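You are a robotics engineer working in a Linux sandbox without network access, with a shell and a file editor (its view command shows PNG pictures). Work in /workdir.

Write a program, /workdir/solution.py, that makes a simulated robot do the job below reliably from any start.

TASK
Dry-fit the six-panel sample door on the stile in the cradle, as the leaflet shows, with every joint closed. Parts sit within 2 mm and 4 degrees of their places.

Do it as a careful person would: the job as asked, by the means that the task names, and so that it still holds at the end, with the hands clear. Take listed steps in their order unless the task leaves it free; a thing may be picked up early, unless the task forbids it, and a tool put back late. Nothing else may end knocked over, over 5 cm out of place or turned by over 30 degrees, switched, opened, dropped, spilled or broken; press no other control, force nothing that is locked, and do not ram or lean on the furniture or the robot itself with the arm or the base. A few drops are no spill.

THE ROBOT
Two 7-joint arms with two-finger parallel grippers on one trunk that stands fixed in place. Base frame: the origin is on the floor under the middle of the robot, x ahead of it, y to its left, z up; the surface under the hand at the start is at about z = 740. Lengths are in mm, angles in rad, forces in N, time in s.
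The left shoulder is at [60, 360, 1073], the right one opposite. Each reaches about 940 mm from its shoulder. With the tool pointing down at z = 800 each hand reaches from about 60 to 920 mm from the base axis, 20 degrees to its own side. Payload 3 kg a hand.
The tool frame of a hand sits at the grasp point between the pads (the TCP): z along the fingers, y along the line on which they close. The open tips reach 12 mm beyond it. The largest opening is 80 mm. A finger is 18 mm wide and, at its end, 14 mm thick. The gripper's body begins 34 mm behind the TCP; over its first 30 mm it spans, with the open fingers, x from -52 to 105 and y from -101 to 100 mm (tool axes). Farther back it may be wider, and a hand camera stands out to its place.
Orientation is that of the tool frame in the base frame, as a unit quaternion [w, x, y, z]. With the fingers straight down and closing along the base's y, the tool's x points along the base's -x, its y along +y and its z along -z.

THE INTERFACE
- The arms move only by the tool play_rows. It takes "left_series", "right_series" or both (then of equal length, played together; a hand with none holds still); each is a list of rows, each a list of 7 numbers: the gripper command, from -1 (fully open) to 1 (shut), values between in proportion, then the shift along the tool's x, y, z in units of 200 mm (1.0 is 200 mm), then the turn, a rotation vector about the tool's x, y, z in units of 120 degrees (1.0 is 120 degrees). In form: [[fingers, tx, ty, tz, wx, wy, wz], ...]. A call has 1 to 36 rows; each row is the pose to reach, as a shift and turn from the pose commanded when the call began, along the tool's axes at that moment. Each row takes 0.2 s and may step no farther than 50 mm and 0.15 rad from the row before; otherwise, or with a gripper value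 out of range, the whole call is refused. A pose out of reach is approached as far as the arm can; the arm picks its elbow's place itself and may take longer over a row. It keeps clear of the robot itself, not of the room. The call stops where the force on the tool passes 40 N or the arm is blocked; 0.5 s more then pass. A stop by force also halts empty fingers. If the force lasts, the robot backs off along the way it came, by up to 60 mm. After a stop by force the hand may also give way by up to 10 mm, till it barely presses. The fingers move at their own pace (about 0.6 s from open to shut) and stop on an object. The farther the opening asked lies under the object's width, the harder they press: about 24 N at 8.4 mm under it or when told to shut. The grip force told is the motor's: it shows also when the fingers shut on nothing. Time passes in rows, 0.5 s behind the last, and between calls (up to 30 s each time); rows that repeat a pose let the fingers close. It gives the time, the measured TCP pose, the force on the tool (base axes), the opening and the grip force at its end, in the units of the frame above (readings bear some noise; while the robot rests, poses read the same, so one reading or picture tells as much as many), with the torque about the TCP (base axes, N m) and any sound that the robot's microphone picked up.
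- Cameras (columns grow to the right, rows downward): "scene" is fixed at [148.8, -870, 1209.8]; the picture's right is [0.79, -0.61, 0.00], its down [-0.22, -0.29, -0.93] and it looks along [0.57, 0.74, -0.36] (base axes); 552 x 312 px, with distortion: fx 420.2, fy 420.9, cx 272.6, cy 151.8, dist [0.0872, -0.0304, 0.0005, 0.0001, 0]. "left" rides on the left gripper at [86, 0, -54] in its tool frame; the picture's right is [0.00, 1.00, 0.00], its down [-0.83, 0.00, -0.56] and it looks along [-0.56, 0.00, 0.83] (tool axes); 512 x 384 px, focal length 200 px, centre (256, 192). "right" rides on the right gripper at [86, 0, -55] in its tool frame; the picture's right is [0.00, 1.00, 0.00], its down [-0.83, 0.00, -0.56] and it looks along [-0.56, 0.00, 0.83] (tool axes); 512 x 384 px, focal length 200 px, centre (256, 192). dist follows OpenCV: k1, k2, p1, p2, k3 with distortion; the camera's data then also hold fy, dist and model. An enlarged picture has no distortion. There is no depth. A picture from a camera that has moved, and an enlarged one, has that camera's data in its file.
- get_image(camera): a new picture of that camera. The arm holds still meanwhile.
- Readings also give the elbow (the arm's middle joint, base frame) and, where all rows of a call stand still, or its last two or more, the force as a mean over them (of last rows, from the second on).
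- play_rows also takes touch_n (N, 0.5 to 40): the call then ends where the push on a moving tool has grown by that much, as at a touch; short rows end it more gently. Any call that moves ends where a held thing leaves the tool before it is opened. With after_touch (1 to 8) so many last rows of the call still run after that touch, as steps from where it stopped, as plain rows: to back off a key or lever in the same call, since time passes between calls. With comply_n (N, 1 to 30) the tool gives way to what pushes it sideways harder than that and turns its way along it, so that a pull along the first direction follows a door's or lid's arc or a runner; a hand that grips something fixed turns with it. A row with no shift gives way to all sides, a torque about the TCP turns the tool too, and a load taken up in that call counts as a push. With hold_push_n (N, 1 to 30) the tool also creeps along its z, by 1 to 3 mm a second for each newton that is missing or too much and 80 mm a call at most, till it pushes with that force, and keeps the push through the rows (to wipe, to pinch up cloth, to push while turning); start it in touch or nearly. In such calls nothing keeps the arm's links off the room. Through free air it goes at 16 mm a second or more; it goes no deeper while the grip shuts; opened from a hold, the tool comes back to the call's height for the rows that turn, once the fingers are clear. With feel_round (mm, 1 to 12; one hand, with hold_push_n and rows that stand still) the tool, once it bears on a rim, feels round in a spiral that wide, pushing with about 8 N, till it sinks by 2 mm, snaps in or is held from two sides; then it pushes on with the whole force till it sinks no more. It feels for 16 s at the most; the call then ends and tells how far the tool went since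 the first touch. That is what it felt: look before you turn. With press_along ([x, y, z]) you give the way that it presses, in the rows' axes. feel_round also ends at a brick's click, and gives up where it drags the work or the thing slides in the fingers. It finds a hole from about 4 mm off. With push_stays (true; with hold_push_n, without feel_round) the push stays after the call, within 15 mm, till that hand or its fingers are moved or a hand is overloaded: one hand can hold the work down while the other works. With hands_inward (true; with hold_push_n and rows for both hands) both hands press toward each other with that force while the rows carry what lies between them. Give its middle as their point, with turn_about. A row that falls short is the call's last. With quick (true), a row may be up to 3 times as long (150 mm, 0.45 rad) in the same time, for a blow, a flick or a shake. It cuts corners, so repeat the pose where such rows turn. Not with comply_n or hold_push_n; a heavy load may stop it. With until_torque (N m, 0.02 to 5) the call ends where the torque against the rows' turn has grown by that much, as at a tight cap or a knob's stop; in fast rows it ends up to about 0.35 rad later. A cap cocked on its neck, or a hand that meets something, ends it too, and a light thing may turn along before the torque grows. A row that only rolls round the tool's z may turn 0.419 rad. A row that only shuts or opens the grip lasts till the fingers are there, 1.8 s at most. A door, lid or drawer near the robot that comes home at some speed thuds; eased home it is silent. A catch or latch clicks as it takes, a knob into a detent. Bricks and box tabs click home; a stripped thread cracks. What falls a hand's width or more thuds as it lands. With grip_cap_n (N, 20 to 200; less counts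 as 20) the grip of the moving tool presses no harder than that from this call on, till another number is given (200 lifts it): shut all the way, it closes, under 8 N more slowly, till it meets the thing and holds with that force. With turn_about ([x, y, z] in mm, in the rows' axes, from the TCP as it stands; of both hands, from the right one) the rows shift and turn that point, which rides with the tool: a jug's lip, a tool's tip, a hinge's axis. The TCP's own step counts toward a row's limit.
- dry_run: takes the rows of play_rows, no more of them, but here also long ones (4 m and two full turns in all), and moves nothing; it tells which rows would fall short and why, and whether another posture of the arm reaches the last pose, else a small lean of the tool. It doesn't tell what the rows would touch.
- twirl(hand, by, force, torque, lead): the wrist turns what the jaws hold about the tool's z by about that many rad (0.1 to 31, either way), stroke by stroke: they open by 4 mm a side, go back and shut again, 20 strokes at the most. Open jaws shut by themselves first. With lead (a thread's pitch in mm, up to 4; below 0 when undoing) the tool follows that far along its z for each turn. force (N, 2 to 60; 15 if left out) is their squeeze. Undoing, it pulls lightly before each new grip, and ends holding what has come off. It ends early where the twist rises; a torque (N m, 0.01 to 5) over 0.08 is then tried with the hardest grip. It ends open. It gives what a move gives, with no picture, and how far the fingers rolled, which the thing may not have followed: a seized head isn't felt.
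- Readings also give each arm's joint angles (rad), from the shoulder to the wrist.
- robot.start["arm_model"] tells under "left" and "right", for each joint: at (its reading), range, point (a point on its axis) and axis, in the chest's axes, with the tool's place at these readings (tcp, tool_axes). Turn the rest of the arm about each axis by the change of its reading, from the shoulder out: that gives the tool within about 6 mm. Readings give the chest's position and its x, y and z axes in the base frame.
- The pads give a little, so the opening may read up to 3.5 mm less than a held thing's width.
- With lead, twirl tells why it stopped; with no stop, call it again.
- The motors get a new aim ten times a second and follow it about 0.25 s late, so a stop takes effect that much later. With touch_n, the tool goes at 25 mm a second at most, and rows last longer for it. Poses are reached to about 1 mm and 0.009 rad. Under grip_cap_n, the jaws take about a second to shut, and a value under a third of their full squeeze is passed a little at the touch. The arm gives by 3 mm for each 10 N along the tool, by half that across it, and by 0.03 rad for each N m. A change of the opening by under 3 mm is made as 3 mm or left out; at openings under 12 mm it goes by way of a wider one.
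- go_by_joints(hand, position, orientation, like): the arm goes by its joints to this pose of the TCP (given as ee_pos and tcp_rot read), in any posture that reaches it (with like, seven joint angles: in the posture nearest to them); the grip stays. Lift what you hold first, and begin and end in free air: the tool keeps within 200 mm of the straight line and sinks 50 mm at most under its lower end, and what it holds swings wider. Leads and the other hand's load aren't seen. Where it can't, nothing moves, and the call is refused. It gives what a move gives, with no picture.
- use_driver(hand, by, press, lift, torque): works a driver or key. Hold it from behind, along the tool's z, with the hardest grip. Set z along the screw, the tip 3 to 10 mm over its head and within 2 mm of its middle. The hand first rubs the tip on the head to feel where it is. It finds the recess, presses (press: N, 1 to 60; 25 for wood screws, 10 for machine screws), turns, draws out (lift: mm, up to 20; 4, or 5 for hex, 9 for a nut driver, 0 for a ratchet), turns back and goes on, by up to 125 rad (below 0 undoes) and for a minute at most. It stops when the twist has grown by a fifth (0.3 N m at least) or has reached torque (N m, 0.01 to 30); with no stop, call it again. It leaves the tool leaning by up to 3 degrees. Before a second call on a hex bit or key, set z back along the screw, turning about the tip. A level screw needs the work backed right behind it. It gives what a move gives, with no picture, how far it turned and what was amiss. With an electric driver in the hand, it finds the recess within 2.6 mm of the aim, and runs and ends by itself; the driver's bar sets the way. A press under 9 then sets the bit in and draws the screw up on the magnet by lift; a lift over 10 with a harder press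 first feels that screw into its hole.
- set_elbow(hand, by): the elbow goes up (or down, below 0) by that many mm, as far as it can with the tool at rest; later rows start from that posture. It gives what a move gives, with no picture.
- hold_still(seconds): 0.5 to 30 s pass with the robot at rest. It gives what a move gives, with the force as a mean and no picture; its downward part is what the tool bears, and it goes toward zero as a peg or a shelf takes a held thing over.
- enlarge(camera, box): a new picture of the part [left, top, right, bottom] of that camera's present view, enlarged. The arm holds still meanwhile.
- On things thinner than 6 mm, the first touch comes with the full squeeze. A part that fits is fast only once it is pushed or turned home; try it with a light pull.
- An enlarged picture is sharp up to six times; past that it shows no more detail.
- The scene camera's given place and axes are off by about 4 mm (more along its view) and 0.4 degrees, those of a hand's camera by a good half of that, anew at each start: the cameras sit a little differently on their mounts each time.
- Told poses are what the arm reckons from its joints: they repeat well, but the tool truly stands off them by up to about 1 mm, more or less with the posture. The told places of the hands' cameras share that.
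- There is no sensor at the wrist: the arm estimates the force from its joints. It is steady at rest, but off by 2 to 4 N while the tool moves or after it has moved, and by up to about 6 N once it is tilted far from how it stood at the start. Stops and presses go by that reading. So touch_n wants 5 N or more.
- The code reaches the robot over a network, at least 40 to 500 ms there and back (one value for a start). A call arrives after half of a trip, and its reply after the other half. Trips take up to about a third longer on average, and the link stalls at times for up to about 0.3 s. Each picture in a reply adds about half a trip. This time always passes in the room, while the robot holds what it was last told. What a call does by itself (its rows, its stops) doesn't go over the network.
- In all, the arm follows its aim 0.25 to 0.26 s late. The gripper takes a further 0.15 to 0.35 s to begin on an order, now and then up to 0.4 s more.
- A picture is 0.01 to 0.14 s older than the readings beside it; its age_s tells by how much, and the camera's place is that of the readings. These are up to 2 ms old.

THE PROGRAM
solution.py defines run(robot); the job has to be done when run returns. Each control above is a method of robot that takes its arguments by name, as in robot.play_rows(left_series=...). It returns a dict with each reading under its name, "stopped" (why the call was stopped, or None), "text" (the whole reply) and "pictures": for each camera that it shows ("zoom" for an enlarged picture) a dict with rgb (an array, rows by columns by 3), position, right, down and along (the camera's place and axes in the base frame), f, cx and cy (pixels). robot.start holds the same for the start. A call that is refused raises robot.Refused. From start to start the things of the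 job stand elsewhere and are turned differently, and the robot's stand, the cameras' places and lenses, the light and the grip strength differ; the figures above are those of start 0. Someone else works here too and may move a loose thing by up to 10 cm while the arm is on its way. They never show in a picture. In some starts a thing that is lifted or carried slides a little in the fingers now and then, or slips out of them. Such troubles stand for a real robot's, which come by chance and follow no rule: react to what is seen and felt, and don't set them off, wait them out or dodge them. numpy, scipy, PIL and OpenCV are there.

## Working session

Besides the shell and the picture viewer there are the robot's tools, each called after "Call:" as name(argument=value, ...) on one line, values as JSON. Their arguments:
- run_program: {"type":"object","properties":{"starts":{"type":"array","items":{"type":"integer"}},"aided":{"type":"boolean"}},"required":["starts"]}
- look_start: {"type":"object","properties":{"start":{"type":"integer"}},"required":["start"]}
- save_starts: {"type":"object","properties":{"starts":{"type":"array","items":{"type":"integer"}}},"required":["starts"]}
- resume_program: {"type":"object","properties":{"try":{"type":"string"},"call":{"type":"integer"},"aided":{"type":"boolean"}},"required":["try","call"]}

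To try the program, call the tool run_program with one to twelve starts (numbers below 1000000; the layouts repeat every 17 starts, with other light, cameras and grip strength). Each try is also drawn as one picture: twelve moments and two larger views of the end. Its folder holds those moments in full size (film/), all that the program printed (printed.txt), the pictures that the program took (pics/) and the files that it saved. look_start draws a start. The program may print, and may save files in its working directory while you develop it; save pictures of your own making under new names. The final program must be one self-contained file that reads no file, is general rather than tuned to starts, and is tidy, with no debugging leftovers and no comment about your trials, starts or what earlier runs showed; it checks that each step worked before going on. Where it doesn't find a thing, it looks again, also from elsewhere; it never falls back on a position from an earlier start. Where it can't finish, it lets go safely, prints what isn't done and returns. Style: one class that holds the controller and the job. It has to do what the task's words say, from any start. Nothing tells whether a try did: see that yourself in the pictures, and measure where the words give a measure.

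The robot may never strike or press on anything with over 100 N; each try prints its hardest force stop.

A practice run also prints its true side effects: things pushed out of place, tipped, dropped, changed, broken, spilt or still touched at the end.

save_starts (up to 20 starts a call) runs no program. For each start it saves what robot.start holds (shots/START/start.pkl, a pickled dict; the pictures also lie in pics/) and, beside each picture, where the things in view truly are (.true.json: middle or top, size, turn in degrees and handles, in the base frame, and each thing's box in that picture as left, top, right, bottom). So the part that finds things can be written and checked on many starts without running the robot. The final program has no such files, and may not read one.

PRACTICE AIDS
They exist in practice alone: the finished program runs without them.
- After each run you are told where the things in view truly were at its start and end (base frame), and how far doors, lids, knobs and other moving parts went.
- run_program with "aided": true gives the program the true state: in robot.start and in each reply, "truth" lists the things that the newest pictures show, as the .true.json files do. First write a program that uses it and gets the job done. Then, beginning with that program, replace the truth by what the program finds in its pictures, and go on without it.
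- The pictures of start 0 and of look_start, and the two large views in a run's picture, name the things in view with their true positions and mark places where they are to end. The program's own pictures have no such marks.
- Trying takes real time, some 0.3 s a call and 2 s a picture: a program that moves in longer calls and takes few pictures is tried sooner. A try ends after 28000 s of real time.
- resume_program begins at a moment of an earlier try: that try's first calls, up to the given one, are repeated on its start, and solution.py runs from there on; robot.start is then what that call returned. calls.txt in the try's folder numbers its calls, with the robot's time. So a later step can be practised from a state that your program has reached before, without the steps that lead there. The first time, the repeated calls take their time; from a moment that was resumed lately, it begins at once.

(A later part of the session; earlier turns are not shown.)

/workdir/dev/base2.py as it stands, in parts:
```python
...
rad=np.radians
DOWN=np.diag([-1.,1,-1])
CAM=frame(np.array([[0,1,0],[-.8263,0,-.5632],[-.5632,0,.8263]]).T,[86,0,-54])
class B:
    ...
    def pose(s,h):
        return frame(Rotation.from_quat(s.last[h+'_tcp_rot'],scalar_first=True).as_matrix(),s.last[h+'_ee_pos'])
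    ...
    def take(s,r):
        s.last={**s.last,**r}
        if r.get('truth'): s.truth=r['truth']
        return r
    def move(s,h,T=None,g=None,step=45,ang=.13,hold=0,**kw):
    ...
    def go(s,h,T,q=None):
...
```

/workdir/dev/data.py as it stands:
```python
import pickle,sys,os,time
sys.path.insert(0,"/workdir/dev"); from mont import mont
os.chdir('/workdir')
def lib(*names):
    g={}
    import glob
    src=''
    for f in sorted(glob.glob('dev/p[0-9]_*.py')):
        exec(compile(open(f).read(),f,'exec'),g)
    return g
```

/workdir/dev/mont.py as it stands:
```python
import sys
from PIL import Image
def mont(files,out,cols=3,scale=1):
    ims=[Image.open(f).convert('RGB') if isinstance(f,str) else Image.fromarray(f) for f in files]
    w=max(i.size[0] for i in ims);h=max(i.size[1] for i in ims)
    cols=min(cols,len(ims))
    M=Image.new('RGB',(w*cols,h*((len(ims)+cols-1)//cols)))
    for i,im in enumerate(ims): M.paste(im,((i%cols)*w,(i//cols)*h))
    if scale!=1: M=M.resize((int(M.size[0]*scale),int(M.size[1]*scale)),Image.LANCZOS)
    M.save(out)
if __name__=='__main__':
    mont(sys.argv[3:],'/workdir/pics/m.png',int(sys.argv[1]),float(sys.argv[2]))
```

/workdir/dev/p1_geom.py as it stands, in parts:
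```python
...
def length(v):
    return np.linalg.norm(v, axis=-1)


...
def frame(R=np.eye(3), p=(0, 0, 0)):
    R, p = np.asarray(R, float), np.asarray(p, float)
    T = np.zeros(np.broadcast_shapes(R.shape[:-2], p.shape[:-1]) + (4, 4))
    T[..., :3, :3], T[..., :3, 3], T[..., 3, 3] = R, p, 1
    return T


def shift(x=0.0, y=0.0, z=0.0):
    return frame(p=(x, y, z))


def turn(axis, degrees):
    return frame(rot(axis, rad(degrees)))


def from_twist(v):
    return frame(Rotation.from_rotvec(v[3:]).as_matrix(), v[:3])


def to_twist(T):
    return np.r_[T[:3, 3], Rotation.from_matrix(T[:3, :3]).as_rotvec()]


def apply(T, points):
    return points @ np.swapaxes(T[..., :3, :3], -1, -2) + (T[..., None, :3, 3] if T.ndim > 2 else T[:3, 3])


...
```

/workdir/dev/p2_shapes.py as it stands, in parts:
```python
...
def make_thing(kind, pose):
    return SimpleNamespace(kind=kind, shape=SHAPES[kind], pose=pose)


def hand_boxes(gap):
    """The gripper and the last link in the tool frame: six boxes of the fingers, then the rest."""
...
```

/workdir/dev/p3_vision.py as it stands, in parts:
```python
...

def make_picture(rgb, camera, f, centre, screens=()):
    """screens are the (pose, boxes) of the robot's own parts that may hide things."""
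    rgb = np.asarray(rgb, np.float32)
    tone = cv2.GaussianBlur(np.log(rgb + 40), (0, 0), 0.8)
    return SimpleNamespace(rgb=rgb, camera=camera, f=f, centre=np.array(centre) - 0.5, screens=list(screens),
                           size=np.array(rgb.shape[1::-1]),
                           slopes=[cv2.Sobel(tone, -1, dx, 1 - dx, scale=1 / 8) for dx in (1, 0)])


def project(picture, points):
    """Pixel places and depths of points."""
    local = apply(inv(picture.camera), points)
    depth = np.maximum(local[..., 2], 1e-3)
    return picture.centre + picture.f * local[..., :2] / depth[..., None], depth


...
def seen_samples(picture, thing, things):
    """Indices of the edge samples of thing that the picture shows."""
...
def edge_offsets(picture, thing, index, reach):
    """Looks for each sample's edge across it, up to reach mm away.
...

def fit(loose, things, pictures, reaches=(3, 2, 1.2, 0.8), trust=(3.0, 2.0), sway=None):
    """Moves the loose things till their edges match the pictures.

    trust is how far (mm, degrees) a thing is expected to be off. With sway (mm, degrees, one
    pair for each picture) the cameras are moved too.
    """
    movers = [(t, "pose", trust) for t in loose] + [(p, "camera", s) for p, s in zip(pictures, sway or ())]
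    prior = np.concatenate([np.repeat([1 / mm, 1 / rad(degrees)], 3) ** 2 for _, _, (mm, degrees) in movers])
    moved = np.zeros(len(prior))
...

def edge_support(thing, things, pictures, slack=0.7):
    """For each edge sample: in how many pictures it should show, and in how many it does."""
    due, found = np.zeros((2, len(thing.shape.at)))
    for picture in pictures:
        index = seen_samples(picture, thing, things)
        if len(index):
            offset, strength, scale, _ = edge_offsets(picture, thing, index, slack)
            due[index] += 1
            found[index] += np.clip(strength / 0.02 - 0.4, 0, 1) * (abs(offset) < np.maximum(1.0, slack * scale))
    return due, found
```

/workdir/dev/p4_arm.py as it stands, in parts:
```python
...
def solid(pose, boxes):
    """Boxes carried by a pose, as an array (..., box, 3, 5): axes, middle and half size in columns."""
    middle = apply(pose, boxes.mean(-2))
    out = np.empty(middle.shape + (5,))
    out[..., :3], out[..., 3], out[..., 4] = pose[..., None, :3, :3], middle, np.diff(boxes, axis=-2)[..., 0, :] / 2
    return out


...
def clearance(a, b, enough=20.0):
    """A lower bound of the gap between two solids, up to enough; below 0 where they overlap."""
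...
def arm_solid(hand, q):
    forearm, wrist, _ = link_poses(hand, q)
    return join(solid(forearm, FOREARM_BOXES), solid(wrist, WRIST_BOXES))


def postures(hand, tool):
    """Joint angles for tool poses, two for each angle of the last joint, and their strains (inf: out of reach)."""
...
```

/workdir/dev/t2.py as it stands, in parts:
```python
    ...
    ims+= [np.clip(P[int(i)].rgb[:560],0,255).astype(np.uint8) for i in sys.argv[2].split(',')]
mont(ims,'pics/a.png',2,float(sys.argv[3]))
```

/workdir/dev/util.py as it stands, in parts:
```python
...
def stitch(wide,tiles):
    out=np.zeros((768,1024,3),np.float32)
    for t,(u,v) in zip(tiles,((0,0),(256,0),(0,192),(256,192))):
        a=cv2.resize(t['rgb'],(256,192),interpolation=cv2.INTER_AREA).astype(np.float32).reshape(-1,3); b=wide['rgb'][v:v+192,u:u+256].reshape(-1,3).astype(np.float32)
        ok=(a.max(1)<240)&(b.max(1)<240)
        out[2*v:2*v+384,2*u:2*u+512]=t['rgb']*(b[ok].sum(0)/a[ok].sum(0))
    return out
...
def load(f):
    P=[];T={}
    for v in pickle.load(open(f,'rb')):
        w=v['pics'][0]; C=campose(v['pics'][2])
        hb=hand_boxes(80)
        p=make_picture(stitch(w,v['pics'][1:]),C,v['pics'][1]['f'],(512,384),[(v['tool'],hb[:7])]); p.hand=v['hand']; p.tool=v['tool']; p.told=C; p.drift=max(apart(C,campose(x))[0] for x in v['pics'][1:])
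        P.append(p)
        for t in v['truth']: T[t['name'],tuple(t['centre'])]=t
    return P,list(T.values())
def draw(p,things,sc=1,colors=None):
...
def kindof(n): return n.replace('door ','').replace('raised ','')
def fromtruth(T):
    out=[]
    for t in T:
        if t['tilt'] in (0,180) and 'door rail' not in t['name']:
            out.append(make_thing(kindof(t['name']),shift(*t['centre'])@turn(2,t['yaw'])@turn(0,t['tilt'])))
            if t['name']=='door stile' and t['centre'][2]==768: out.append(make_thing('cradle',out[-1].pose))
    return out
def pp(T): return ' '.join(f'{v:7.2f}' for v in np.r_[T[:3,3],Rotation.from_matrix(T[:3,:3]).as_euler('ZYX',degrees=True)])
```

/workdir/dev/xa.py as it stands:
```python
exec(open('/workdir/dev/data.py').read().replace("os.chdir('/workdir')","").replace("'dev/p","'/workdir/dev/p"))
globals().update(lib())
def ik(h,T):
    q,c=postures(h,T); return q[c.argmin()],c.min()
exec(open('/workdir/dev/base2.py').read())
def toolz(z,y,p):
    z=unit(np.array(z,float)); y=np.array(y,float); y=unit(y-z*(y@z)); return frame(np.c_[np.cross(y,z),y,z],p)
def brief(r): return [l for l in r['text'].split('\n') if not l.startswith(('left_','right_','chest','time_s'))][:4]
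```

```bash
cd /workdir/runs/012_start7; head -c 700 printed.txt; python3 ../../dev/mont.py 3 1 s0.png s1.png s2.png z0.png z1.png z2.png l0.png l1.png l2.png; python3 -c "
import pickle;s=pickle.load(open('/workdir/shots/7/start.pkl','rb'));print(s['arm_model']['left'])" | cut -c1-1200
```

```text
{'at': [0.15149, -0.00873, 0.09721, 2.0553, 0.00105, 1.09485, 0.24784], 'range': [[-2.86234, 2.86234], [-1.72788, 1.72788], [-2.86234, 2.86234], [0.10472, 3.03687], [-2.86234, 2.86234], [-0.57596, 3.12414], [-3.64774, 2.07694]], 'point': [[60.0, 360.0, 0.0], [60.0, 360.0, 0.0], [57.3, 360.4, 316.0], [137.2, 340.1, 316.7], [504.7, 246.9, 214.1], [504.7, 246.9, 214.1], [590.0, 225.2, 107.1]], 'axis': [[0.0, 0.0, -1.0], [0.1509, 0.9885, 0.0], [0.0086, -0.0013, -1.0], [0.2462, 0.9692, 0.0008], [-0.8616, 0.2184, 0.4581], [0.2457, 0.9693, 0.0], [-0.0001, 0.0001, 1.0]], 'slides': [False, False, False
[-0.   -0.71 -0.71] [ 0.5   0.87 -0.  ] (array([ 0.01620638,  0.32033807,  0.46126569,  2.04583997,{'at': [0.15149, -0.00873, 0.09721, 2.0553, 0.00105, 1.09485, 0.24784], 'range': [[-2.86234, 2.86234], [-1.72788, 1.72788], [-2.86234, 2.86234], [0.10472, 3.03687], [-2.86234, 2.86234], [-0.57596, 3.12414], [-3.64774, 2.07694]], 'point': [[60.0, 360.0, 0.0], [60.0, 360.0, 0.0], [57.3, 360.4, 316.0], [137.2, 340.1, 316.7], [504.7, 246.9, 214.1], [504.7, 246.9, 214.1], [590.0, 225.2, 107.1]], 'axis': [[0.0, 0.0, -1.0], [0.1509, 0.9885, 0.0], [0.0086, -0.0013, -1.0], [0.2462, 0.9692, 0.0008], [-0.8616, 0.2184, 0.4581], [0.2457, 0.9693, 0.0], [-0.0001, 0.0001, 1.0]], 'slides': [False, False, False, False, False, False, False], 'tcp': [590.0, 225.2, 7.1], 'tool_axes': [[-1.0, 0.0004, -0.0001], [0.0004, 1.0, -0.0001], [0.0001, -0.0001, -1.0]]}
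```

View /workdir/pics/m.png

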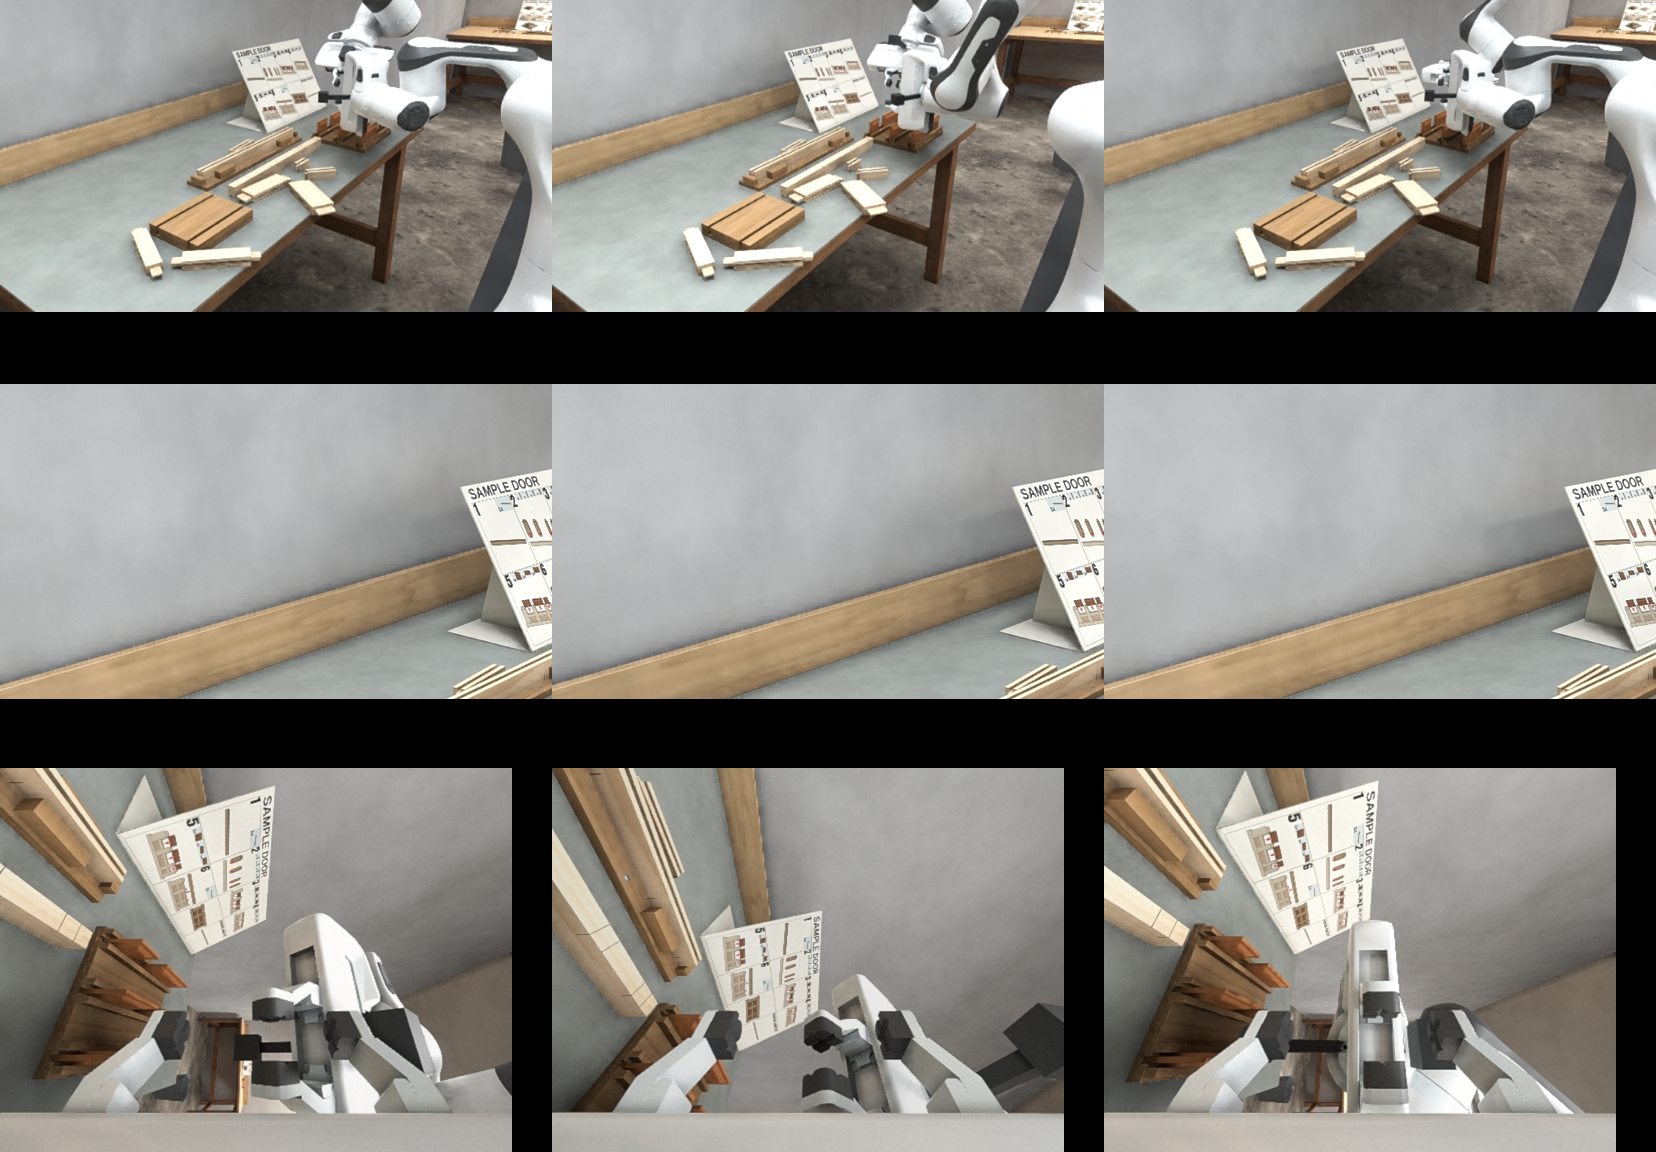

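```bash
cd /workdir; cat > dev/t3.py <<'E'
exec(open('/workdir/dev/xa.py').read())
table=solid(np.eye(4),np.array([[(527,-900,0),(1300,900,740.)],[(690,-900,0),(770,900,772.)]]))
def best(h,T):
    q,c=postures(h,T); ok=np.flatnonzero(np.isfinite(c))
    if not len(ok): return '    .      '
    c=c[ok]+np.where(clearance(arm_solid(h,q[ok]),table)<8,100,0); q=q[ok][c.argmin()]
    return f'{c.min():4.1f}({q[4]:4.1f}) ' if c.min()<99 else '    x      '
for X in (820,870):
  for cam in (1,-1):
    print('X',X,'cam +y' if cam==1 else 'cam -y','yaw',(15,0,-15,-30,-45))
    for y in (-150,-100,-50,0,50,100,200,300):
        print(str(y).rjust(5),*[best('left',toolz([np.cos(rad(a)),np.sin(rad(a)),0],[0,0,cam],[X-12,y,885])) for a in (15,0,-15,-30,-45)])
for X in (820,870):
  for cam in (1,-1):
    print('rail X',X,'cam up' if cam==-1 else 'cam down','pitch',(0,15,30,45,60))
    for y in (-100,0,100,200,370):
        print(str(y).rjust(5),*[best('left',toolz([np.cos(rad(a)),0,-np.sin(rad(a))],[0,cam,0],[X,y,885])) for a in (0,15,30,45,60)])
E
python3 dev/t3.py
```

```text
X 820 cam +y yaw (15, 0, -15, -30, -45)
 -150     .        1.0(-2.4)   0.7(-2.4)   3.5(-2.7)   1.0( 2.5) 
 -100  0.5(-2.0)   0.5(-1.9)   0.7(-2.4)   4.3( 2.8)   0.7( 2.4) 
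  -50  0.4(-1.9)   0.5(-2.2)   0.9(-2.5)   3.3( 2.7)   0.6( 2.3) 
    0  0.4(-2.1)   0.6(-2.4)   2.2(-2.6)   2.5( 2.7)   0.6( 2.3) 
   50  0.5(-2.2)   0.6(-2.4)   4.0(-2.8)   1.7( 2.6)   0.6( 2.3) 
  100  0.5(-2.2)   0.7(-2.5)   5.9( 2.8)   1.1( 2.5)   0.6( 2.1) 
  200  0.6(-2.4)   2.3(-2.7)   3.0( 2.7)   0.7( 2.4)   0.8( 1.9) 
  300  0.7(-2.4)   5.5( 2.8)   1.3( 2.6)   0.6( 2.3)   2.0( 1.7) 
X 820 cam -y yaw (15, 0, -15, -30, -45)
 -150     .        1.2(-2.2)   0.7(-2.4)   2.3(-2.6)   1.0( 2.4) 
 -100  0.6(-2.1)   0.5(-2.0)   0.6(-2.4)   3.2(-2.7)   0.6( 2.4) 
  -50  0.5(-2.0)   0.5(-2.1)   0.7(-2.4)   3.4( 2.7)   0.6( 2.4) 
    0  0.5(-1.8)   0.6(-2.3)   1.0(-2.5)   2.5( 2.7)   0.6( 2.4) 
   50  0.5(-2.0)   0.6(-2.4)   1.8(-2.6)   1.8( 2.6)   0.5( 2.4) 
  100  0.5(-2.1)   0.7(-2.4)   2.7(-2.7)   1.1( 2.5)   0.5( 2.3) 
  200  0.6(-2.3)   1.1(-2.5)   3.0( 2.7)   0.7( 2.4)   0.4( 2.1) 
  300  0.7(-2.4)   2.5(-2.7)   1.4( 2.6)   0.5( 2.4)   0.4( 1.9) 
X 870 cam +y yaw (15, 0, -15, -30, -45)
 -150     .           .           .           .           .      
 -100     .           .        3.6(-2.6)      .           .      
  -50  1.5(-2.3)   0.5(-2.0)   0.7(-2.4)   2.4( 2.6)   1.1( 2.0) 
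    0  0.4(-1.9)   0.5(-2.2)   1.8(-2.6)   1.8( 2.6)   0.8( 2.1) 
   50  0.4(-1.8)   0.6(-2.4)   4.0(-2.8)   1.1( 2.5)   0.8( 2.0) 
  100  0.5(-2.0)   0.7(-2.4)   5.5( 2.7)   0.8( 2.5)   0.8( 1.8) 
  200  0.5(-2.4)   2.1(-2.6)   2.7( 2.7)   0.6( 2.4)   2.0( 1.9) 
  300  0.7(-2.4)   6.1( 2.8)   1.1( 2.5)   0.6( 2.1)      .      
X 870 cam -y yaw (15, 0, -15, -30, -45)
 -150     .           .           .           .           .      
 -100     .           .        3.9(-2.6)      .        3.6( 2.6) 
  -50  1.7(-1.9)   0.5(-2.1)   0.7(-2.4)   2.5( 2.6)   0.5( 2.3) 
    0  0.5(-2.0)   0.5(-2.1)   1.0(-2.5)   1.8( 2.6)   0.5( 2.2) 
   50  0.5(-1.9)   0.6(-2.3)   1.8(-2.6)   1.2( 2.6)   0.5( 2.1) 
  100  0.5(-2.1)   0.6(-2.4)   2.9(-2.7)   0.8( 2.4)   0.4( 2.2) 
  200  0.5(-2.3)   1.0(-2.5)   2.8( 2.7)   0.6( 2.4)   0.4( 2.0) 
  300  0.6(-2.4)   2.6(-2.7)   1.2( 2.5)   0.5( 2.4)   0.4( 1.8) 
rail X 820 cam down pitch (0, 15, 30, 45, 60)
 -100     .        2.5(-0.3)   0.3(-0.7)   0.1(-0.4)      .      
    0  1.0(-2.0)   2.3(-1.7)   0.3( 0.3)   0.1(-0.3)   0.1(-0.4) 
  100  0.9(-2.4)   0.9(-2.4)   0.6( 2.1)   0.1(-0.0)   0.1(-0.2) 
  200  1.2(-2.5)   2.9(-2.7)   0.9( 2.5)   0.1( 0.3)   0.0(-0.2) 
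  370  4.1(-2.8)      .        1.4( 2.6)   0.2( 0.1)   0.0( 0.0) 
rail X 820 cam up pitch (0, 15, 30, 45, 60)
 -100  0.4(-2.1)   0.4(-2.1)   0.2(-1.2)   0.2(-0.5)      .      
    0  0.5(-2.4)   0.4(-2.1)   0.3(-1.2)   0.2(-0.8)   0.2(-0.5) 
  100  0.6(-2.4)   0.5(-2.4)   0.4(-2.1)   0.2(-0.9)   0.2(-0.5) 
  200  1.1(-2.5)   2.7(-2.7)   0.5(-2.4)   0.2(-0.8)   0.2(-0.5) 
  370  3.5( 2.8)      .        1.4(-2.6)   0.2(-1.4)   0.2(-0.4) 
rail X 870 cam down pitch (0, 15, 30, 45, 60)
 -100     .           .           .           .           .      
    0  2.3(-1.9)   2.9(-0.2)   0.2(-0.4)   0.1(-0.3)   1.3(-0.1) 
  100  0.8(-2.4)   0.8(-2.2)   0.2( 0.8)   0.1(-0.2)   0.0(-0.2) 
  200  1.1(-2.5)   2.5(-2.7)   0.6( 2.3)   0.0( 0.0)   0.0(-0.1) 
  370  4.1(-2.8)      .        0.7( 2.5)   0.0( 0.1)   0.0( 0.0) 
rail X 870 cam up pitch (0, 15, 30, 45, 60)
 -100     .           .           .           .           .      
    0  0.5(-2.1)   0.3(-1.8)   0.2(-1.0)   0.2(-0.6)   1.4(-0.1) 
  100  0.6(-2.4)   0.5(-2.4)   0.3(-1.1)   0.2(-0.7)   0.2(-0.5) 
  200  1.0(-2.5)   2.2(-2.7)   0.4(-2.2)   0.2(-0.7)   0.2(-0.4) 
  370  3.6( 2.8)      .        0.7(-2.5)   0.2(-0.6)   0.2(-0.3) 
```

```bash
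cd /workdir; cat >> dev/xa.py <<'E'
np.set_printoptions(precision=2,suppress=True,linewidth=150)
def show(b,name):
    r=b.r.get_image(camera='scene'); 
    return [(t['centre'],t['yaw'],t['tilt']) for t in r['truth'] if name in t['name']]
E
cat > solution.py <<'E'
exec(open('/workdir/dev/xa.py').read())
def run(robot):
    b=B(robot); h='left'
    b.go('right',frame(DOWN,[400,-450,1100]))
    def drag(T,M,name,f=8):
        b.go(h,shift(-20,0,120)@T); b.move(h,shift(0,0,8)@T,g=.5)
        r=b.move(h,shift(0,0,-6)@T,touch_n=5,step=3); print('touch',b.pose(h)[:3,3],b.last['left_ft_force'])
        S=b.cmd[h]
        r=b.move(h,M@S,step=10,ang=.06,hold_push_n=f,press_along=(S[:3,:3].T@-UP).tolist()); print('end',b.pose(h)[:3,3],b.last['left_ft_force'],brief(r))
        b.cmd[h]=b.pose(h); b.move(h,shift(-20,0,100)@b.cmd[h]); print(show(b,name))
    a=rad(-84); d=np.array([np.cos(a),np.sin(a),0]); n=np.array([-d[1],d[0],0])
    drag(toolz(n*.5-UP*.866,-d,np.array([878,72,781])-d*25-n*-2),shift(0,150,0),'long muntin')
    a=rad(-116+90); d=np.array([np.cos(a),np.sin(a),0]); p=np.array([697,580,774.])
    drag(toolz(-UP,-d,p),frame(p=p)@shift(-20,-30)@turn(2,-50)@frame(p=-p),'top door')
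    for off,roll in ((190,0),(120,20)):
        T=shift(715,100+off,764)@turn(1,-roll)@toolz(-UP,[1,0,0],[0,0,0])
        b.go(h,shift(0,0,120)@T); b.move(h,g=0 if not roll else -.2); b.move(h,T,step=20)
        f0=b.take(robot.hold_still(seconds=1)); b.move(h,g=1,hold=3); print(b.last['left_finger_gap'],b.last['left_grasp_force'],b.last['left_ft_force'],b.last['left_ft_torque'],show(b,'stile'))
        r=b.move(h,shift(0,0,80)@T,step=10); f=b.take(robot.hold_still(seconds=1)); print(f['left_ft_force'],f['left_ft_torque'],f['left_finger_gap'],show(b,'stile'))
        robot.hold_still(seconds=20);print(show(b,'stile'))
        b.move(h,shift(0,0,1)@T,step=10); b.move(h,g=-.2,hold=2); b.move(h,shift(0,0,100)@T);print(show(b,'stile'))
E
```

```text
(no output)
```

Call:
run_program(starts=[7], aided=true)

```text
start 7: the program ran to its end; ended at 102 s after 43 calls; force stops 2, the hardest at 40 N; side effects: none; picture: runs/013_start7/film.png
truly, at the start (base frame, mm): door stile middle [715.0, 100.0, 756.0], turned -90.0 degrees; bottom door rail middle [552.0, 209.0, 751.0], turned 58.0 degrees; lock door rail middle [666.0, 237.0, 751.0], turned -8.0 degrees; frieze door rail middle [570.0, 521.0, 751.0], turned 132.0 degrees; top door rail middle [697.0, 580.0, 751.0], turned -116.0 degrees; medium raised panel middle [665.0, -195.0, 779.0], turned -90.0 degrees; medium raised panel middle [665.0, -315.0, 779.0], turned -90.0 degrees; medium muntin middle [593.0, 87.0, 753.0], turned -133.0 degrees; long raised panel middle [590.0, -210.0, 779.0], turned -90.0 degrees; long raised panel middle [740.0, -300.0, 779.0], turned -90.0 degrees; long muntin middle [878.0, 72.0, 753.0], turned -84.0 degrees; short raised panel middle [590.0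, -330.0, 779.0], turned -90.0 degrees; short raised panel middle [740.0, -180.0, 779.0], turned -90.0 degrees; short muntin middle [664.0, 67.0, 753.0], turned -92.0 degrees; door stile middle [820.0, 100.0, 768.0], turned -90.0 degrees; panel holder middle [665.0, -255.0, 754.0], turned -90.0 degrees
truly, at the end (base frame, mm): 
 a turn about the tool's z of: [4.189, -2.618]"]
move off 5.968249324550643 None ["left joints allow a turn about the tool's z of: [4.189, -2.618]"]
[([692.0, 569.0, 751.0], -119.0, 90)]
move off 10.204900783447181 stopped in row 6 (left hand): the force on the tool passed its limit at 40 N (the readings are from after the stop); the commanded pose is now the measured one ["left joints allow a turn about the tool's z of: [2.618, -4.014]", 'stops so far: 1, the hardest at 40 N', 'stopped in row 6 (left hand): the force on the tool passed its limit at 40 N (the readings are from after the stop); the commanded pose is now the measured one']
21.4 42.9 [-0.2, -0.7, 1.8] [0.1, -0.01, -0.13] [([715.0, 100.0, 756.0], -90.0, 180), ([820.0, 100.0, 768.0], -90.0, 0)]
[0.2, 2.9, -0.7] [-0.18, 0.03, -0.37] 21.4 [([714.0, 100.0, 824.0], -90.0, 180), ([820.0, 100.0, 768.0], -90.0, 0)]
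[([714.0, 100.0, 824.0], -90.0, 180), ([820.0, 100.0, 768.0], -90.0, 0)]
move off 9.491575211733796 None ["left joints allow a turn about the tool's z of: [2.618, -4.014]", 'stops so far: 1, the hardest at 40 N']
move off 10.672394295564605 None ["left joints allow a turn about the tool's z of: [2.618, -4.014]", 'stops so far: 1, the hardest at 40 N']
[([716.0, 100.0, 756.0], -90.0, 180), ([820.0, 100.0, 768.0], -90.0, 0)]
move off 22.678183348760587 None ["left joints allow a turn about the tool's z of: [3.142, -4.189]", 'stops so far: 1, the hardest at 40 N']
move off 4.057092555020206 stopped in row 1 (left hand): the force on the tool passed its limit at 40 N (the readings are from after the stop); the commanded pose is now the measured one ["left joints allow a turn about the tool's z of: [3.142, -4.189]", 'stops so far: 2, the hardest at 40 N', 'stopped in row 1 (left hand): the force on the tool passed its limit at 40 N (the readings are from after the stop); the commanded pose is now the measured one']
8.8 4.2 [-1.8, -0.8, 0.2] [0.06, -0.1, -0.19] [([730.0, 99.0, 756.0], -92.0, 180), ([820.0, 100.0, 768.0], -90.0, 0)]
[-1.0, 0.5, -2.2] [-0.13, -0.15, -0.32] 0.0 [([730.0, 99.0, 756.0], -92.0, 180), ([820.0, 100.0, 768.0], -90.0, 0)]
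[([730.0, 99.0, 756.0], -92.0, 180), ([820.0, 100.0, 768.0], -90.0, 0)]
move off 16.038391440540394 None ["left joints allow a turn about the tool's z of: [3.142, -4.189]", 'stops so far: 2, the hardest at 40 N']
move off 20.037215375395856 None ["left joints allow a turn about the tool's z of: [2.967, -4.014]", 'stops so far: 2, the hardest at 40 N']
[]
```

```bash
cd /workdir/runs/013_start7; head -14 printed.txt | cut -c1-260; cat calls.txt | cut -c1-150 | head -50
```

```text
move off 4.02610707863805 stopped in row 5 (left hand): the force on the tool changed by as much as was asked; the commanded pose now lies on the row's line, as far along as the tool got ["left joints allow a turn about the tool's z of: [4.538, -1.571]", "stop
touch [877.8  96.9 779. ] [-2.4, -0.4, -1.5]
end [878.3 244.4 778.9] [-1.4, -2.7, 7.9] ["left joints allow a turn about the tool's z of: [4.538, -2.094]"]
move off 7.0121323433032865 None ["left joints allow a turn about the tool's z of: [4.538, -2.269]"]
[([879.0, 219.0, 753.0], -84.0, 0)]
move off 6.345864795282 stopped in row 5 (left hand): the force on the tool changed by as much as was asked; the commanded pose now lies on the row's line, as far along as the tool got ["left joints allow a turn about the tool's z of: [4.887, -1.745]", "stoppe
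touch [696.7 580.7 774.3] [-1.7, 0.1, -1.0]
end [679.3 551.7 774.3] [0.7, 3.6, 5.6] ["left joints allow a turn about the tool's z of: [4.189, -2.618]"]
move off 5.968249324550643 None ["left joints allow a turn about the tool's z of: [4.189, -2.618]"]
[([692.0, 569.0, 751.0], -119.0, 90)]
move off 10.204900783447181 stopped in row 6 (left hand): the force on the tool passed its limit at 40 N (the readings are from after the stop); the commanded pose is now the measured one ["left joints allow a turn about the tool's z of: [2.618, -4.014]", 'sto
21.4 42.9 [-0.2, -0.7, 1.8] [0.1, -0.01, -0.13] [([715.0, 100.0, 756.0], -90.0, 180), ([820.0, 100.0, 768.0], -90.0, 0)]
[0.2, 2.9, -0.7] [-0.18, 0.03, -0.37] 21.4 [([714.0, 100.0, 824.0], -90.0, 180), ([820.0, 100.0, 768.0], -90.0, 0)]
[([714.0, 100.0, 824.0], -90.0, 180), ([820.0, 100.0, 768.0], -90.0, 0)]
1 1.4 s go_by_joints
2 3.7 s go_by_joints
3 5.5 s play_rows
4 7.4 s play_rows
5 11.0 s play_rows
6 12.4 s play_rows
7 12.5 s get_image
8 14.8 s go_by_joints
9 16.8 s play_rows
10 18.6 s play_rows
11 22.2 s play_rows
12 23.4 s play_rows
13 23.6 s get_image
14 26.5 s go_by_joints
15 27.5 s play_rows
16 29.5 s play_rows
17 31.1 s hold_still
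18 33.0 s play_rows
19 33.1 s get_image
20 35.2 s play_rows
21 36.8 s hold_still
22 37.0 s get_image
23 57.6 s hold_still
24 57.8 s get_image
25 60.1 s play_rows
26 62.5 s play_rows
27 63.6 s play_rows
28 63.7 s get_image
29 65.2 s go_by_joints
30 66.0 s play_rows
31 68.1 s play_rows
32 69.7 s hold_still
33 70.9 s play_rows
34 71.0 s get_image
35 73.1 s play_rows
36 74.8 s hold_still
37 74.9 s get_image
38 95.6 s hold_still
39 95.7 s get_image
40 98.1 s play_rows
41 100.7 s play_rows
42 101.8 s play_rows
43 101.9 s get_image
```

View /workdir/runs/013_start7/film.png

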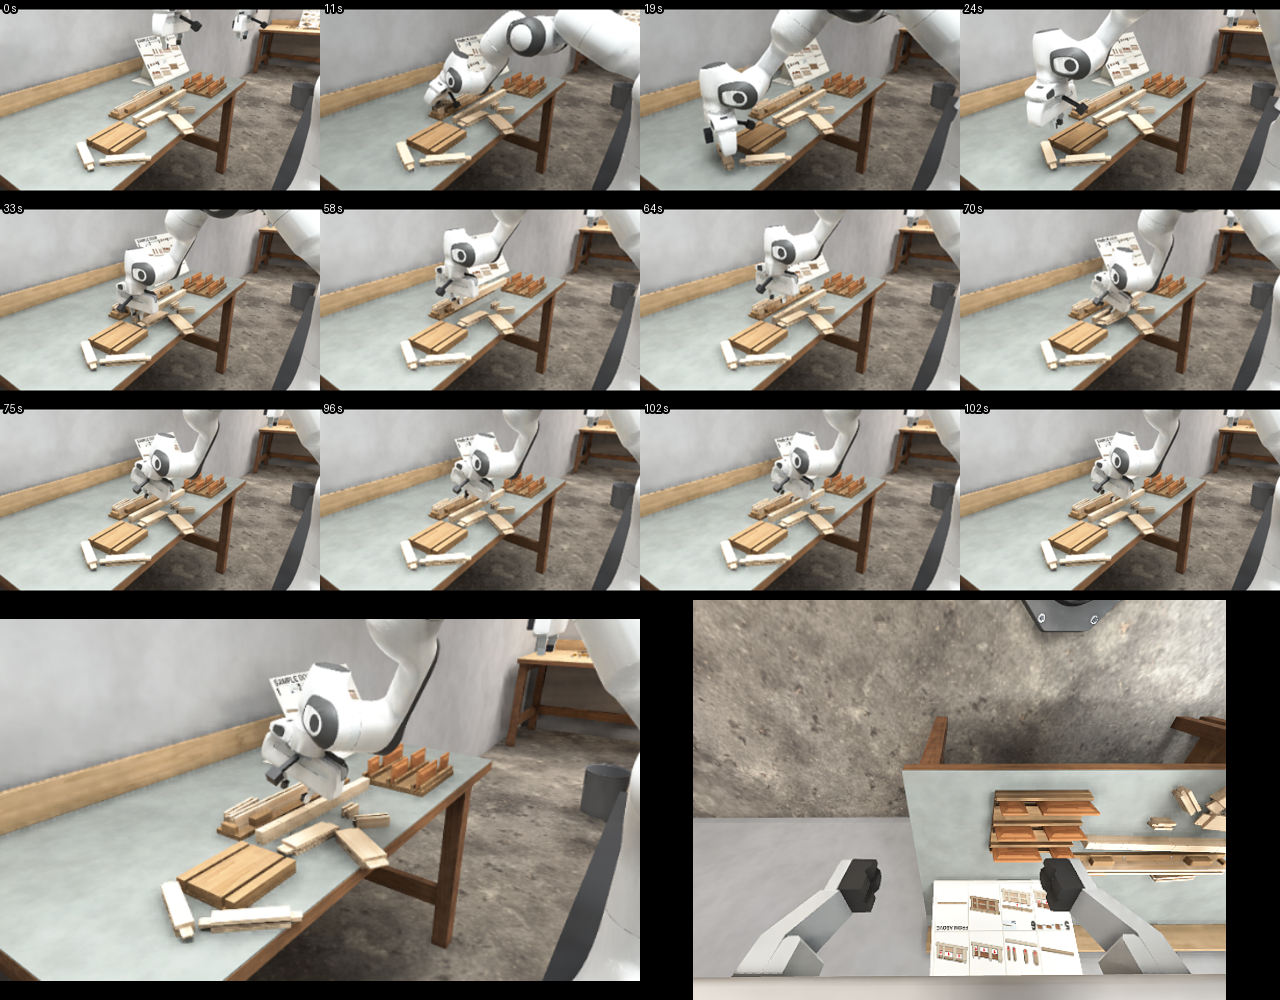

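```bash
cd /workdir
cat > solution.py <<'E'
exec(open('/workdir/dev/xa.py').read())
def pics(b,h,fine=False):
    b.take(b.r.hold_still(seconds=.6))
    out=[b.take(b.r.get_image(camera=h))['pictures'][h]]
    for box in ([0,0,256,192],[256,0,512,192],[0,192,256,384],[256,192,512,384])+(([64,225,192,321],[128,225,256,321],[256,225,384,321],[320,225,448,321]) if fine else ()):
        out.append(b.take(b.r.enlarge(camera=h,box=box))['pictures']['zoom'])
    return dict(hand=h,tool=b.pose(h),q=b.q(h),pics=out,truth=b.truth,gap=b.last[h+'_finger_gap'])
def run(robot):
    b=B(robot); V=[]; rng=np.random.default_rng(0)
    home={'left':frame(DOWN,[400,450,1100]),'right':frame(DOWN,[400,-450,1100])}
    b.go('right',home['right'])
    for h,targets in (('left',[(660,-80),(660,0),(660,100),(680,200),(680,290),(820,-80),(820,0),(820,100),(820,230),(820,300),(800,380),(600,300),(600,560),(680,445),(850,540)]*2),('right',[(660,-80),(660,50),(820,-80),(820,0),(600,-200),(600,-320),(700,-200),(700,-320),(560,-250)]*2)):
        for k,P in enumerate(targets):
            for _ in range(300):
                R=rot(2,rng.uniform(-3.2,3.2))@rot(1,rad(rng.uniform(0,50)))@rot(2,rng.uniform(-3.2,3.2))@DOWN
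                T=frame(R,np.r_[P,760]-R[:,2]*rng.uniform(150,190))@shift(-86,0,54)@np.eye(4)
                T=frame(R,np.r_[P,760]-R@CAM[:3,2]*rng.uniform(170,210)-R@CAM[:3,3])
                q,c=ik(h,T)
                if c<.8 and abs(q[4])<1.6 and abs(q[6]+.5)<2.2 and clearance(solid(T,hand_boxes(80)),solid(np.eye(4),np.array([[(0,-900,0),(1300,900,835.)],[(880,-900,0),(1300,-60,1020)]])))>0: break
            else: continue
            U=shift(-30,0,1000-T[2,3])@T
            if not np.isfinite(ik(h,U)[1]): continue
            b.go(h,U); b.move(h,T); V.append(pics(b,h)); b.move(h,U)
        b.go(h,frame(DOWN,[700,300 if h=='left' else -300,1000]))
        for g in (-1,-.5,0,.5):
            b.move(h,g=g,hold=3); V.append(pics(b,h,True))
        b.move(h,g=-1,hold=2); b.go(h,home[h])
    pickle.dump(V,open('/workdir/data/M1.pkl','wb')); print(len(V))
E
```

```text
(no output)
```

Call:
run_program(starts=[1], aided=true)

```text
start 1: the program ran to its end; ended at 521 s after 527 calls; force stops 0; side effects: none; picture: runs/014_start1/film.png
truly, at the start (base frame, mm): door stile middle [715.0, 100.0, 756.0], turned -90.0 degrees; bottom door rail middle [870.0, 540.0, 768.0], turned 5.0 degrees; lock door rail middle [844.0, 376.0, 751.0], turned -95.0 degrees; frieze door rail middle [537.0, 235.0, 751.0], turned -100.0 degrees; top door rail middle [607.0, 580.0, 751.0], turned 107.0 degrees; medium raised panel middle [665.0, -195.0, 779.0], turned -90.0 degrees; medium raised panel middle [665.0, -315.0, 779.0], turned -90.0 degrees; medium muntin middle [545.0, -255.0, 753.0], turned -89.0 degrees; long raised panel middle [590.0, -210.0, 779.0], turned -90.0 degrees; long raised panel middle [740.0, -300.0, 779.0], turned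 -90.0 degrees; long muntin middle [544.0, 326.0, 753.0], turned -79.0 degrees; short raised panel middle [590.0, -330.0, 779.0], turned -90.0 degrees; short raised panel middle [740.0, -180.0, 779.0], turned -90.0 degrees; short muntin middle [569.0, -21.0, 753.0], turned -138.0 degrees; door stile middle [658.0, 100.0, 756.0], turned -91.0 degrees; panel holder middle [665.0, -255.0, 754.0], turned -90.0 degrees
truly, at the end (base frame, mm): door stile middle [715.0, 100.0, 756.0], turned -90.0 degrees; bottom door rail middle [870.0, 540.0, 768.0], turned 5.0 degrees; lock door rail middle [844.0, 376.0, 751.0], turned -95.0 degrees; frieze door rail middle [537.0, 235.0, 751.0], turned -100.0 degrees; top door rail middle [607.0, 580.0, 751.0], turned 107.0 degrees; medium raised panel middle [665.0, -195.0, 779.0], turned -90.0 degrees; medium raised panel middle [665.0, -315.0, 779.0], turned -90.0 degrees; medium muntin middle [545.0, -255.0, 753.0], turned -89.0 degrees; long raised panel middle [590.0, -210.0, 779.0], turned -90.0 degrees; long raised panel middle [740.0, -300.0, 779.0], turned -90.0 degrees; long muntin middle [544.0, 326.0, 753.0], turned -79.0 degrees; short raised panel middle [590.0, -330.0, 779.0], turned -90.0 degrees; short raised panel middle [740.0, -180.0, 779.0], turned -90.0 degrees; short muntin middle [569.0, -21.0, 753.0], turned -138.0 degrees; door stile middle [658.0, 100.0, 756.0], turned -91.0 degrees; rail holder middle [680.0, 445.0, 754.0], turned -90.0 degrees
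go off 0.5 [ 0.13 -0.01 -0.14  0.    0.02 -0.01 -0.01] None
56
```

```bash
cd /workdir; python3 - <<'E'
s=open('dev/p3_vision.py').read()
a=s.index('def fit('); b=s.index('def edge_support')
s=s[:a]+'''def mover(members, mm, degrees, pivots=None):
    """Things or pictures that a fit moves as one, by about mm and degrees along and about the pivots' axes."""
    spread = np.r_[np.broadcast_to(mm, 3), np.broadcast_to(rad(degrees), 3)]
    return SimpleNamespace(members=members, pivots=pivots or [members[0].pose] * len(members), prior=spread ** -2.0)


def fit(movers, shown, things, pictures, reaches=(3, 2, 1.2, 0.8, 0.6)):
    """Shifts the movers till the edges of the shown things match the pictures; all things may hide them."""
    slots = {}
    for k, m in enumerate(movers):
        for member, pivot in zip(m.members, m.pivots):
            slots.setdefault(id(member), []).append((k, pivot))
    prior = np.concatenate([m.prior for m in movers])
    moved = np.zeros(len(prior))
    for k, reach in enumerate(reaches):
        if k % 3 == 0:
            seen = [(t, p, seen_samples(p, t, things)) for t in shown for p in pictures]
        H, g = np.diag(prior), -prior * moved
        for thing, picture, index in seen:
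            used = [(sign, *slot) for sign, x in ((1, thing), (-1, picture)) for slot in slots.get(id(x), ())]
            if len(index) < 3 or not used:
                continue
            offset, strength, scale, pull = edge_offsets(picture, thing, index, reach)
            spread = np.hypot(0.5, 0.25 * reach * scale)
            weight = 0.3 * np.clip(strength / 0.05 - 0.2, 0, 1) / (1 + (offset / spread) ** 2) ** 2 / spread ** 2
            points = apply(thing.pose, thing.shape.at[index])
            J = np.hstack([sign * v @ T[:3, :3] for sign, _, T in used for v in (pull, np.cross(points - T[:3, 3], pull))])
            columns = np.concatenate([6 * slot + np.arange(6) for _, slot, _ in used])
            H[np.ix_(columns, columns)] += J.T @ (J * weight[:, None])
            g[columns] += J.T @ (weight * offset)
        step = np.linalg.solve(H, g)
        moved += step
        for m, v in zip(movers, step.reshape(-1, 6)):
            for member, pivot in zip(m.members, m.pivots):
                member.pose = pivot @ from_twist(v) @ inv(pivot) @ member.pose
    return H


'''+s[b:]
s=s.replace('picture.camera','picture.pose').replace('camera=camera','pose=pose').replace('def make_picture(rgb, camera,','def make_picture(rgb, pose,')
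open('dev/p3_vision.py','w').write(s)
s=open('dev/util.py').read()
s=s.replace("stitch(w,v['pics'][1:])","stitch(w,v['pics'][1:5])").replace("p.told=C;","p.told=C; p.raw=v;")
s+='''
def edges_report(thing,things,P,reach=1.2,minoff=.12,fold=(1,1,0)):
    sh=thing.shape; H=np.zeros((len(sh.at),3,3)); g=np.zeros((len(sh.at),3)); n=np.zeros(len(sh.at))
    for p in P:
        i=seen_samples(p,thing,things)
        if not len(i): continue
        o,s,sc,pull=edge_offsets(p,thing,i,reach); w=np.clip(s/.05-.2,0,1)/(1+(o/sc/reach)**2); pl=pull@thing.pose[:3,:3]
        H[i]+=pl[:,:,None]*pl[:,None]*w[:,None,None]; g[i]+=pl*(w*o)[:,None]; n[i]+=w
    sg=np.where((sh.at<0)&np.array(fold,bool),-1,1); at=sh.at*sg; al=abs(sh.along); foot=(at-al*(at*al).sum(1)[:,None]).round(1)
    H=H*sg[:,:,None]*sg[:,None]; g=g*sg
    key=np.c_[al.round(1),foot]; u,iv=np.unique(key,axis=0,return_inverse=True)
    for k in range(len(u)):
        m=iv.ravel()==k
        if n[m].sum()<12: continue
        d=np.linalg.solve(H[m].sum(0)+np.eye(3)*5,g[m].sum(0))
        if length(d)>minoff: print('  ',thing.kind,'xyz'[u[k,:3].argmax()],u[k,3:],'->',d.round(2),int(n[m].sum()))
np.set_printoptions(precision=2,suppress=True,linewidth=160)
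'''
open('dev/util.py','w').write(s)
E
cat > dev/t4.py <<'E'
from util import *
P,T=load('data/M1.pkl'); 
th=fromtruth(T)+[make_thing('cradle',shift(820,100,768)@turn(2,-90))]
for t in T:
    if 'door rail' in t['name']: th.append(make_thing(kindof(t['name']),shift(*t['centre'])@turn(2,t['yaw'])@turn(0,90)@(turn(2,90) if 'bottom' in t['name'] else np.eye(4))))
th[-1]
mounts=lambda mm,d:[mover(ps,mm,d,[p.tool for p in ps]) for ps in ([p for p in P if p.hand==h] for h in HANDS)]
t=time.time()
fit(mounts(3,.5),th,th,P,(6,6,5,4,4,3))
fit(mounts(3,.5)+[mover([x],1,1) for x in th]+[mover([p],.5,.1,[p.tool]) for p in P],th,th,P,(3,2,2,1.2,.8,.8,.6)); print(time.time()-t)
for h in HANDS:
    D=np.array([to_twist(inv(p.tool)@p.pose@inv(p.told)@p.tool) for p in P if p.hand==h])*[1,1,1,57.3,57.3,57.3]; print(h,D.mean(0),D.std(0))
for x in th:
    d,f=edge_support(x,th,P); print(x.kind.ljust(14),pp(x.pose),round(f.sum()/d.sum(),2))
pickle.dump(([(x.kind,x.pose) for x in th],[p.pose for p in P]),open('data/M1fit.pkl','wb'))
F=[p for p in P if len(p.raw['pics'])>5]
mont([F[0].raw['pics'][k]['rgb'] for k in (5,8)]+[F[2].raw['pics'][k]['rgb'] for k in (6,7)],'pics/a.png',2,1.4)
mont([draw(P[i],th)[:560] for i in (5,6,8,9)],'pics/b.png',2,.95)
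E
cd dev; python3 t4.py
```

```text
6.777163743972778
left [ 2.18  0.61  1.56  0.1   0.1  -0.04] [0.32 0.28 0.35 0.03 0.04 0.03]
right [ 0.28  0.6  -1.31  0.11 -0.26 -0.02] [0.41 0.28 0.22 0.04 0.03 0.02]
stile           714.71   99.58  755.97  -89.95   -0.07 -179.88 0.97
medium panel    664.89 -194.75  779.05  -89.89    0.01   -0.39 0.72
medium panel    665.20 -314.39  779.16  -89.97   -0.08   -0.20 0.68
medium muntin   545.11 -255.39  753.48  -88.80   -0.21   -0.20 0.89
long panel      590.13 -209.57  779.10  -89.92   -0.11   -0.01 0.81
long panel      739.66 -299.75  779.19  -89.92   -0.07   -0.88 0.69
long muntin     543.28  325.44  752.55  -79.25   -0.04   -0.37 0.89
short panel     590.29 -329.27  779.34  -89.91   -0.03   -0.02 0.7
short panel     739.87 -179.62  779.01  -90.00    0.00   -0.23 0.58
short muntin    568.88  -21.54  752.95 -138.45   -0.32   -0.03 0.87
stile           657.75   99.51  755.94  -90.64   -0.08    0.08 0.94
panel holder    664.97 -255.56  753.99  -89.92   -0.04    0.03 0.83
rail holder     679.42  444.74  753.20  -89.99   -0.10   -0.03 0.96
cradle          819.16   99.90  767.82  -89.98   -0.09    0.88 0.66
bottom rail     869.47  540.15  767.33   -6.67  -89.89  101.82 0.03
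lock rail       843.48  375.70  750.41  -94.96   -0.08   90.05 0.82
frieze rail     536.73  234.38  750.87  -99.49   -0.04   89.89 0.91
top rail        606.00  580.01  750.45  107.29   -0.15   90.01 0.88
```

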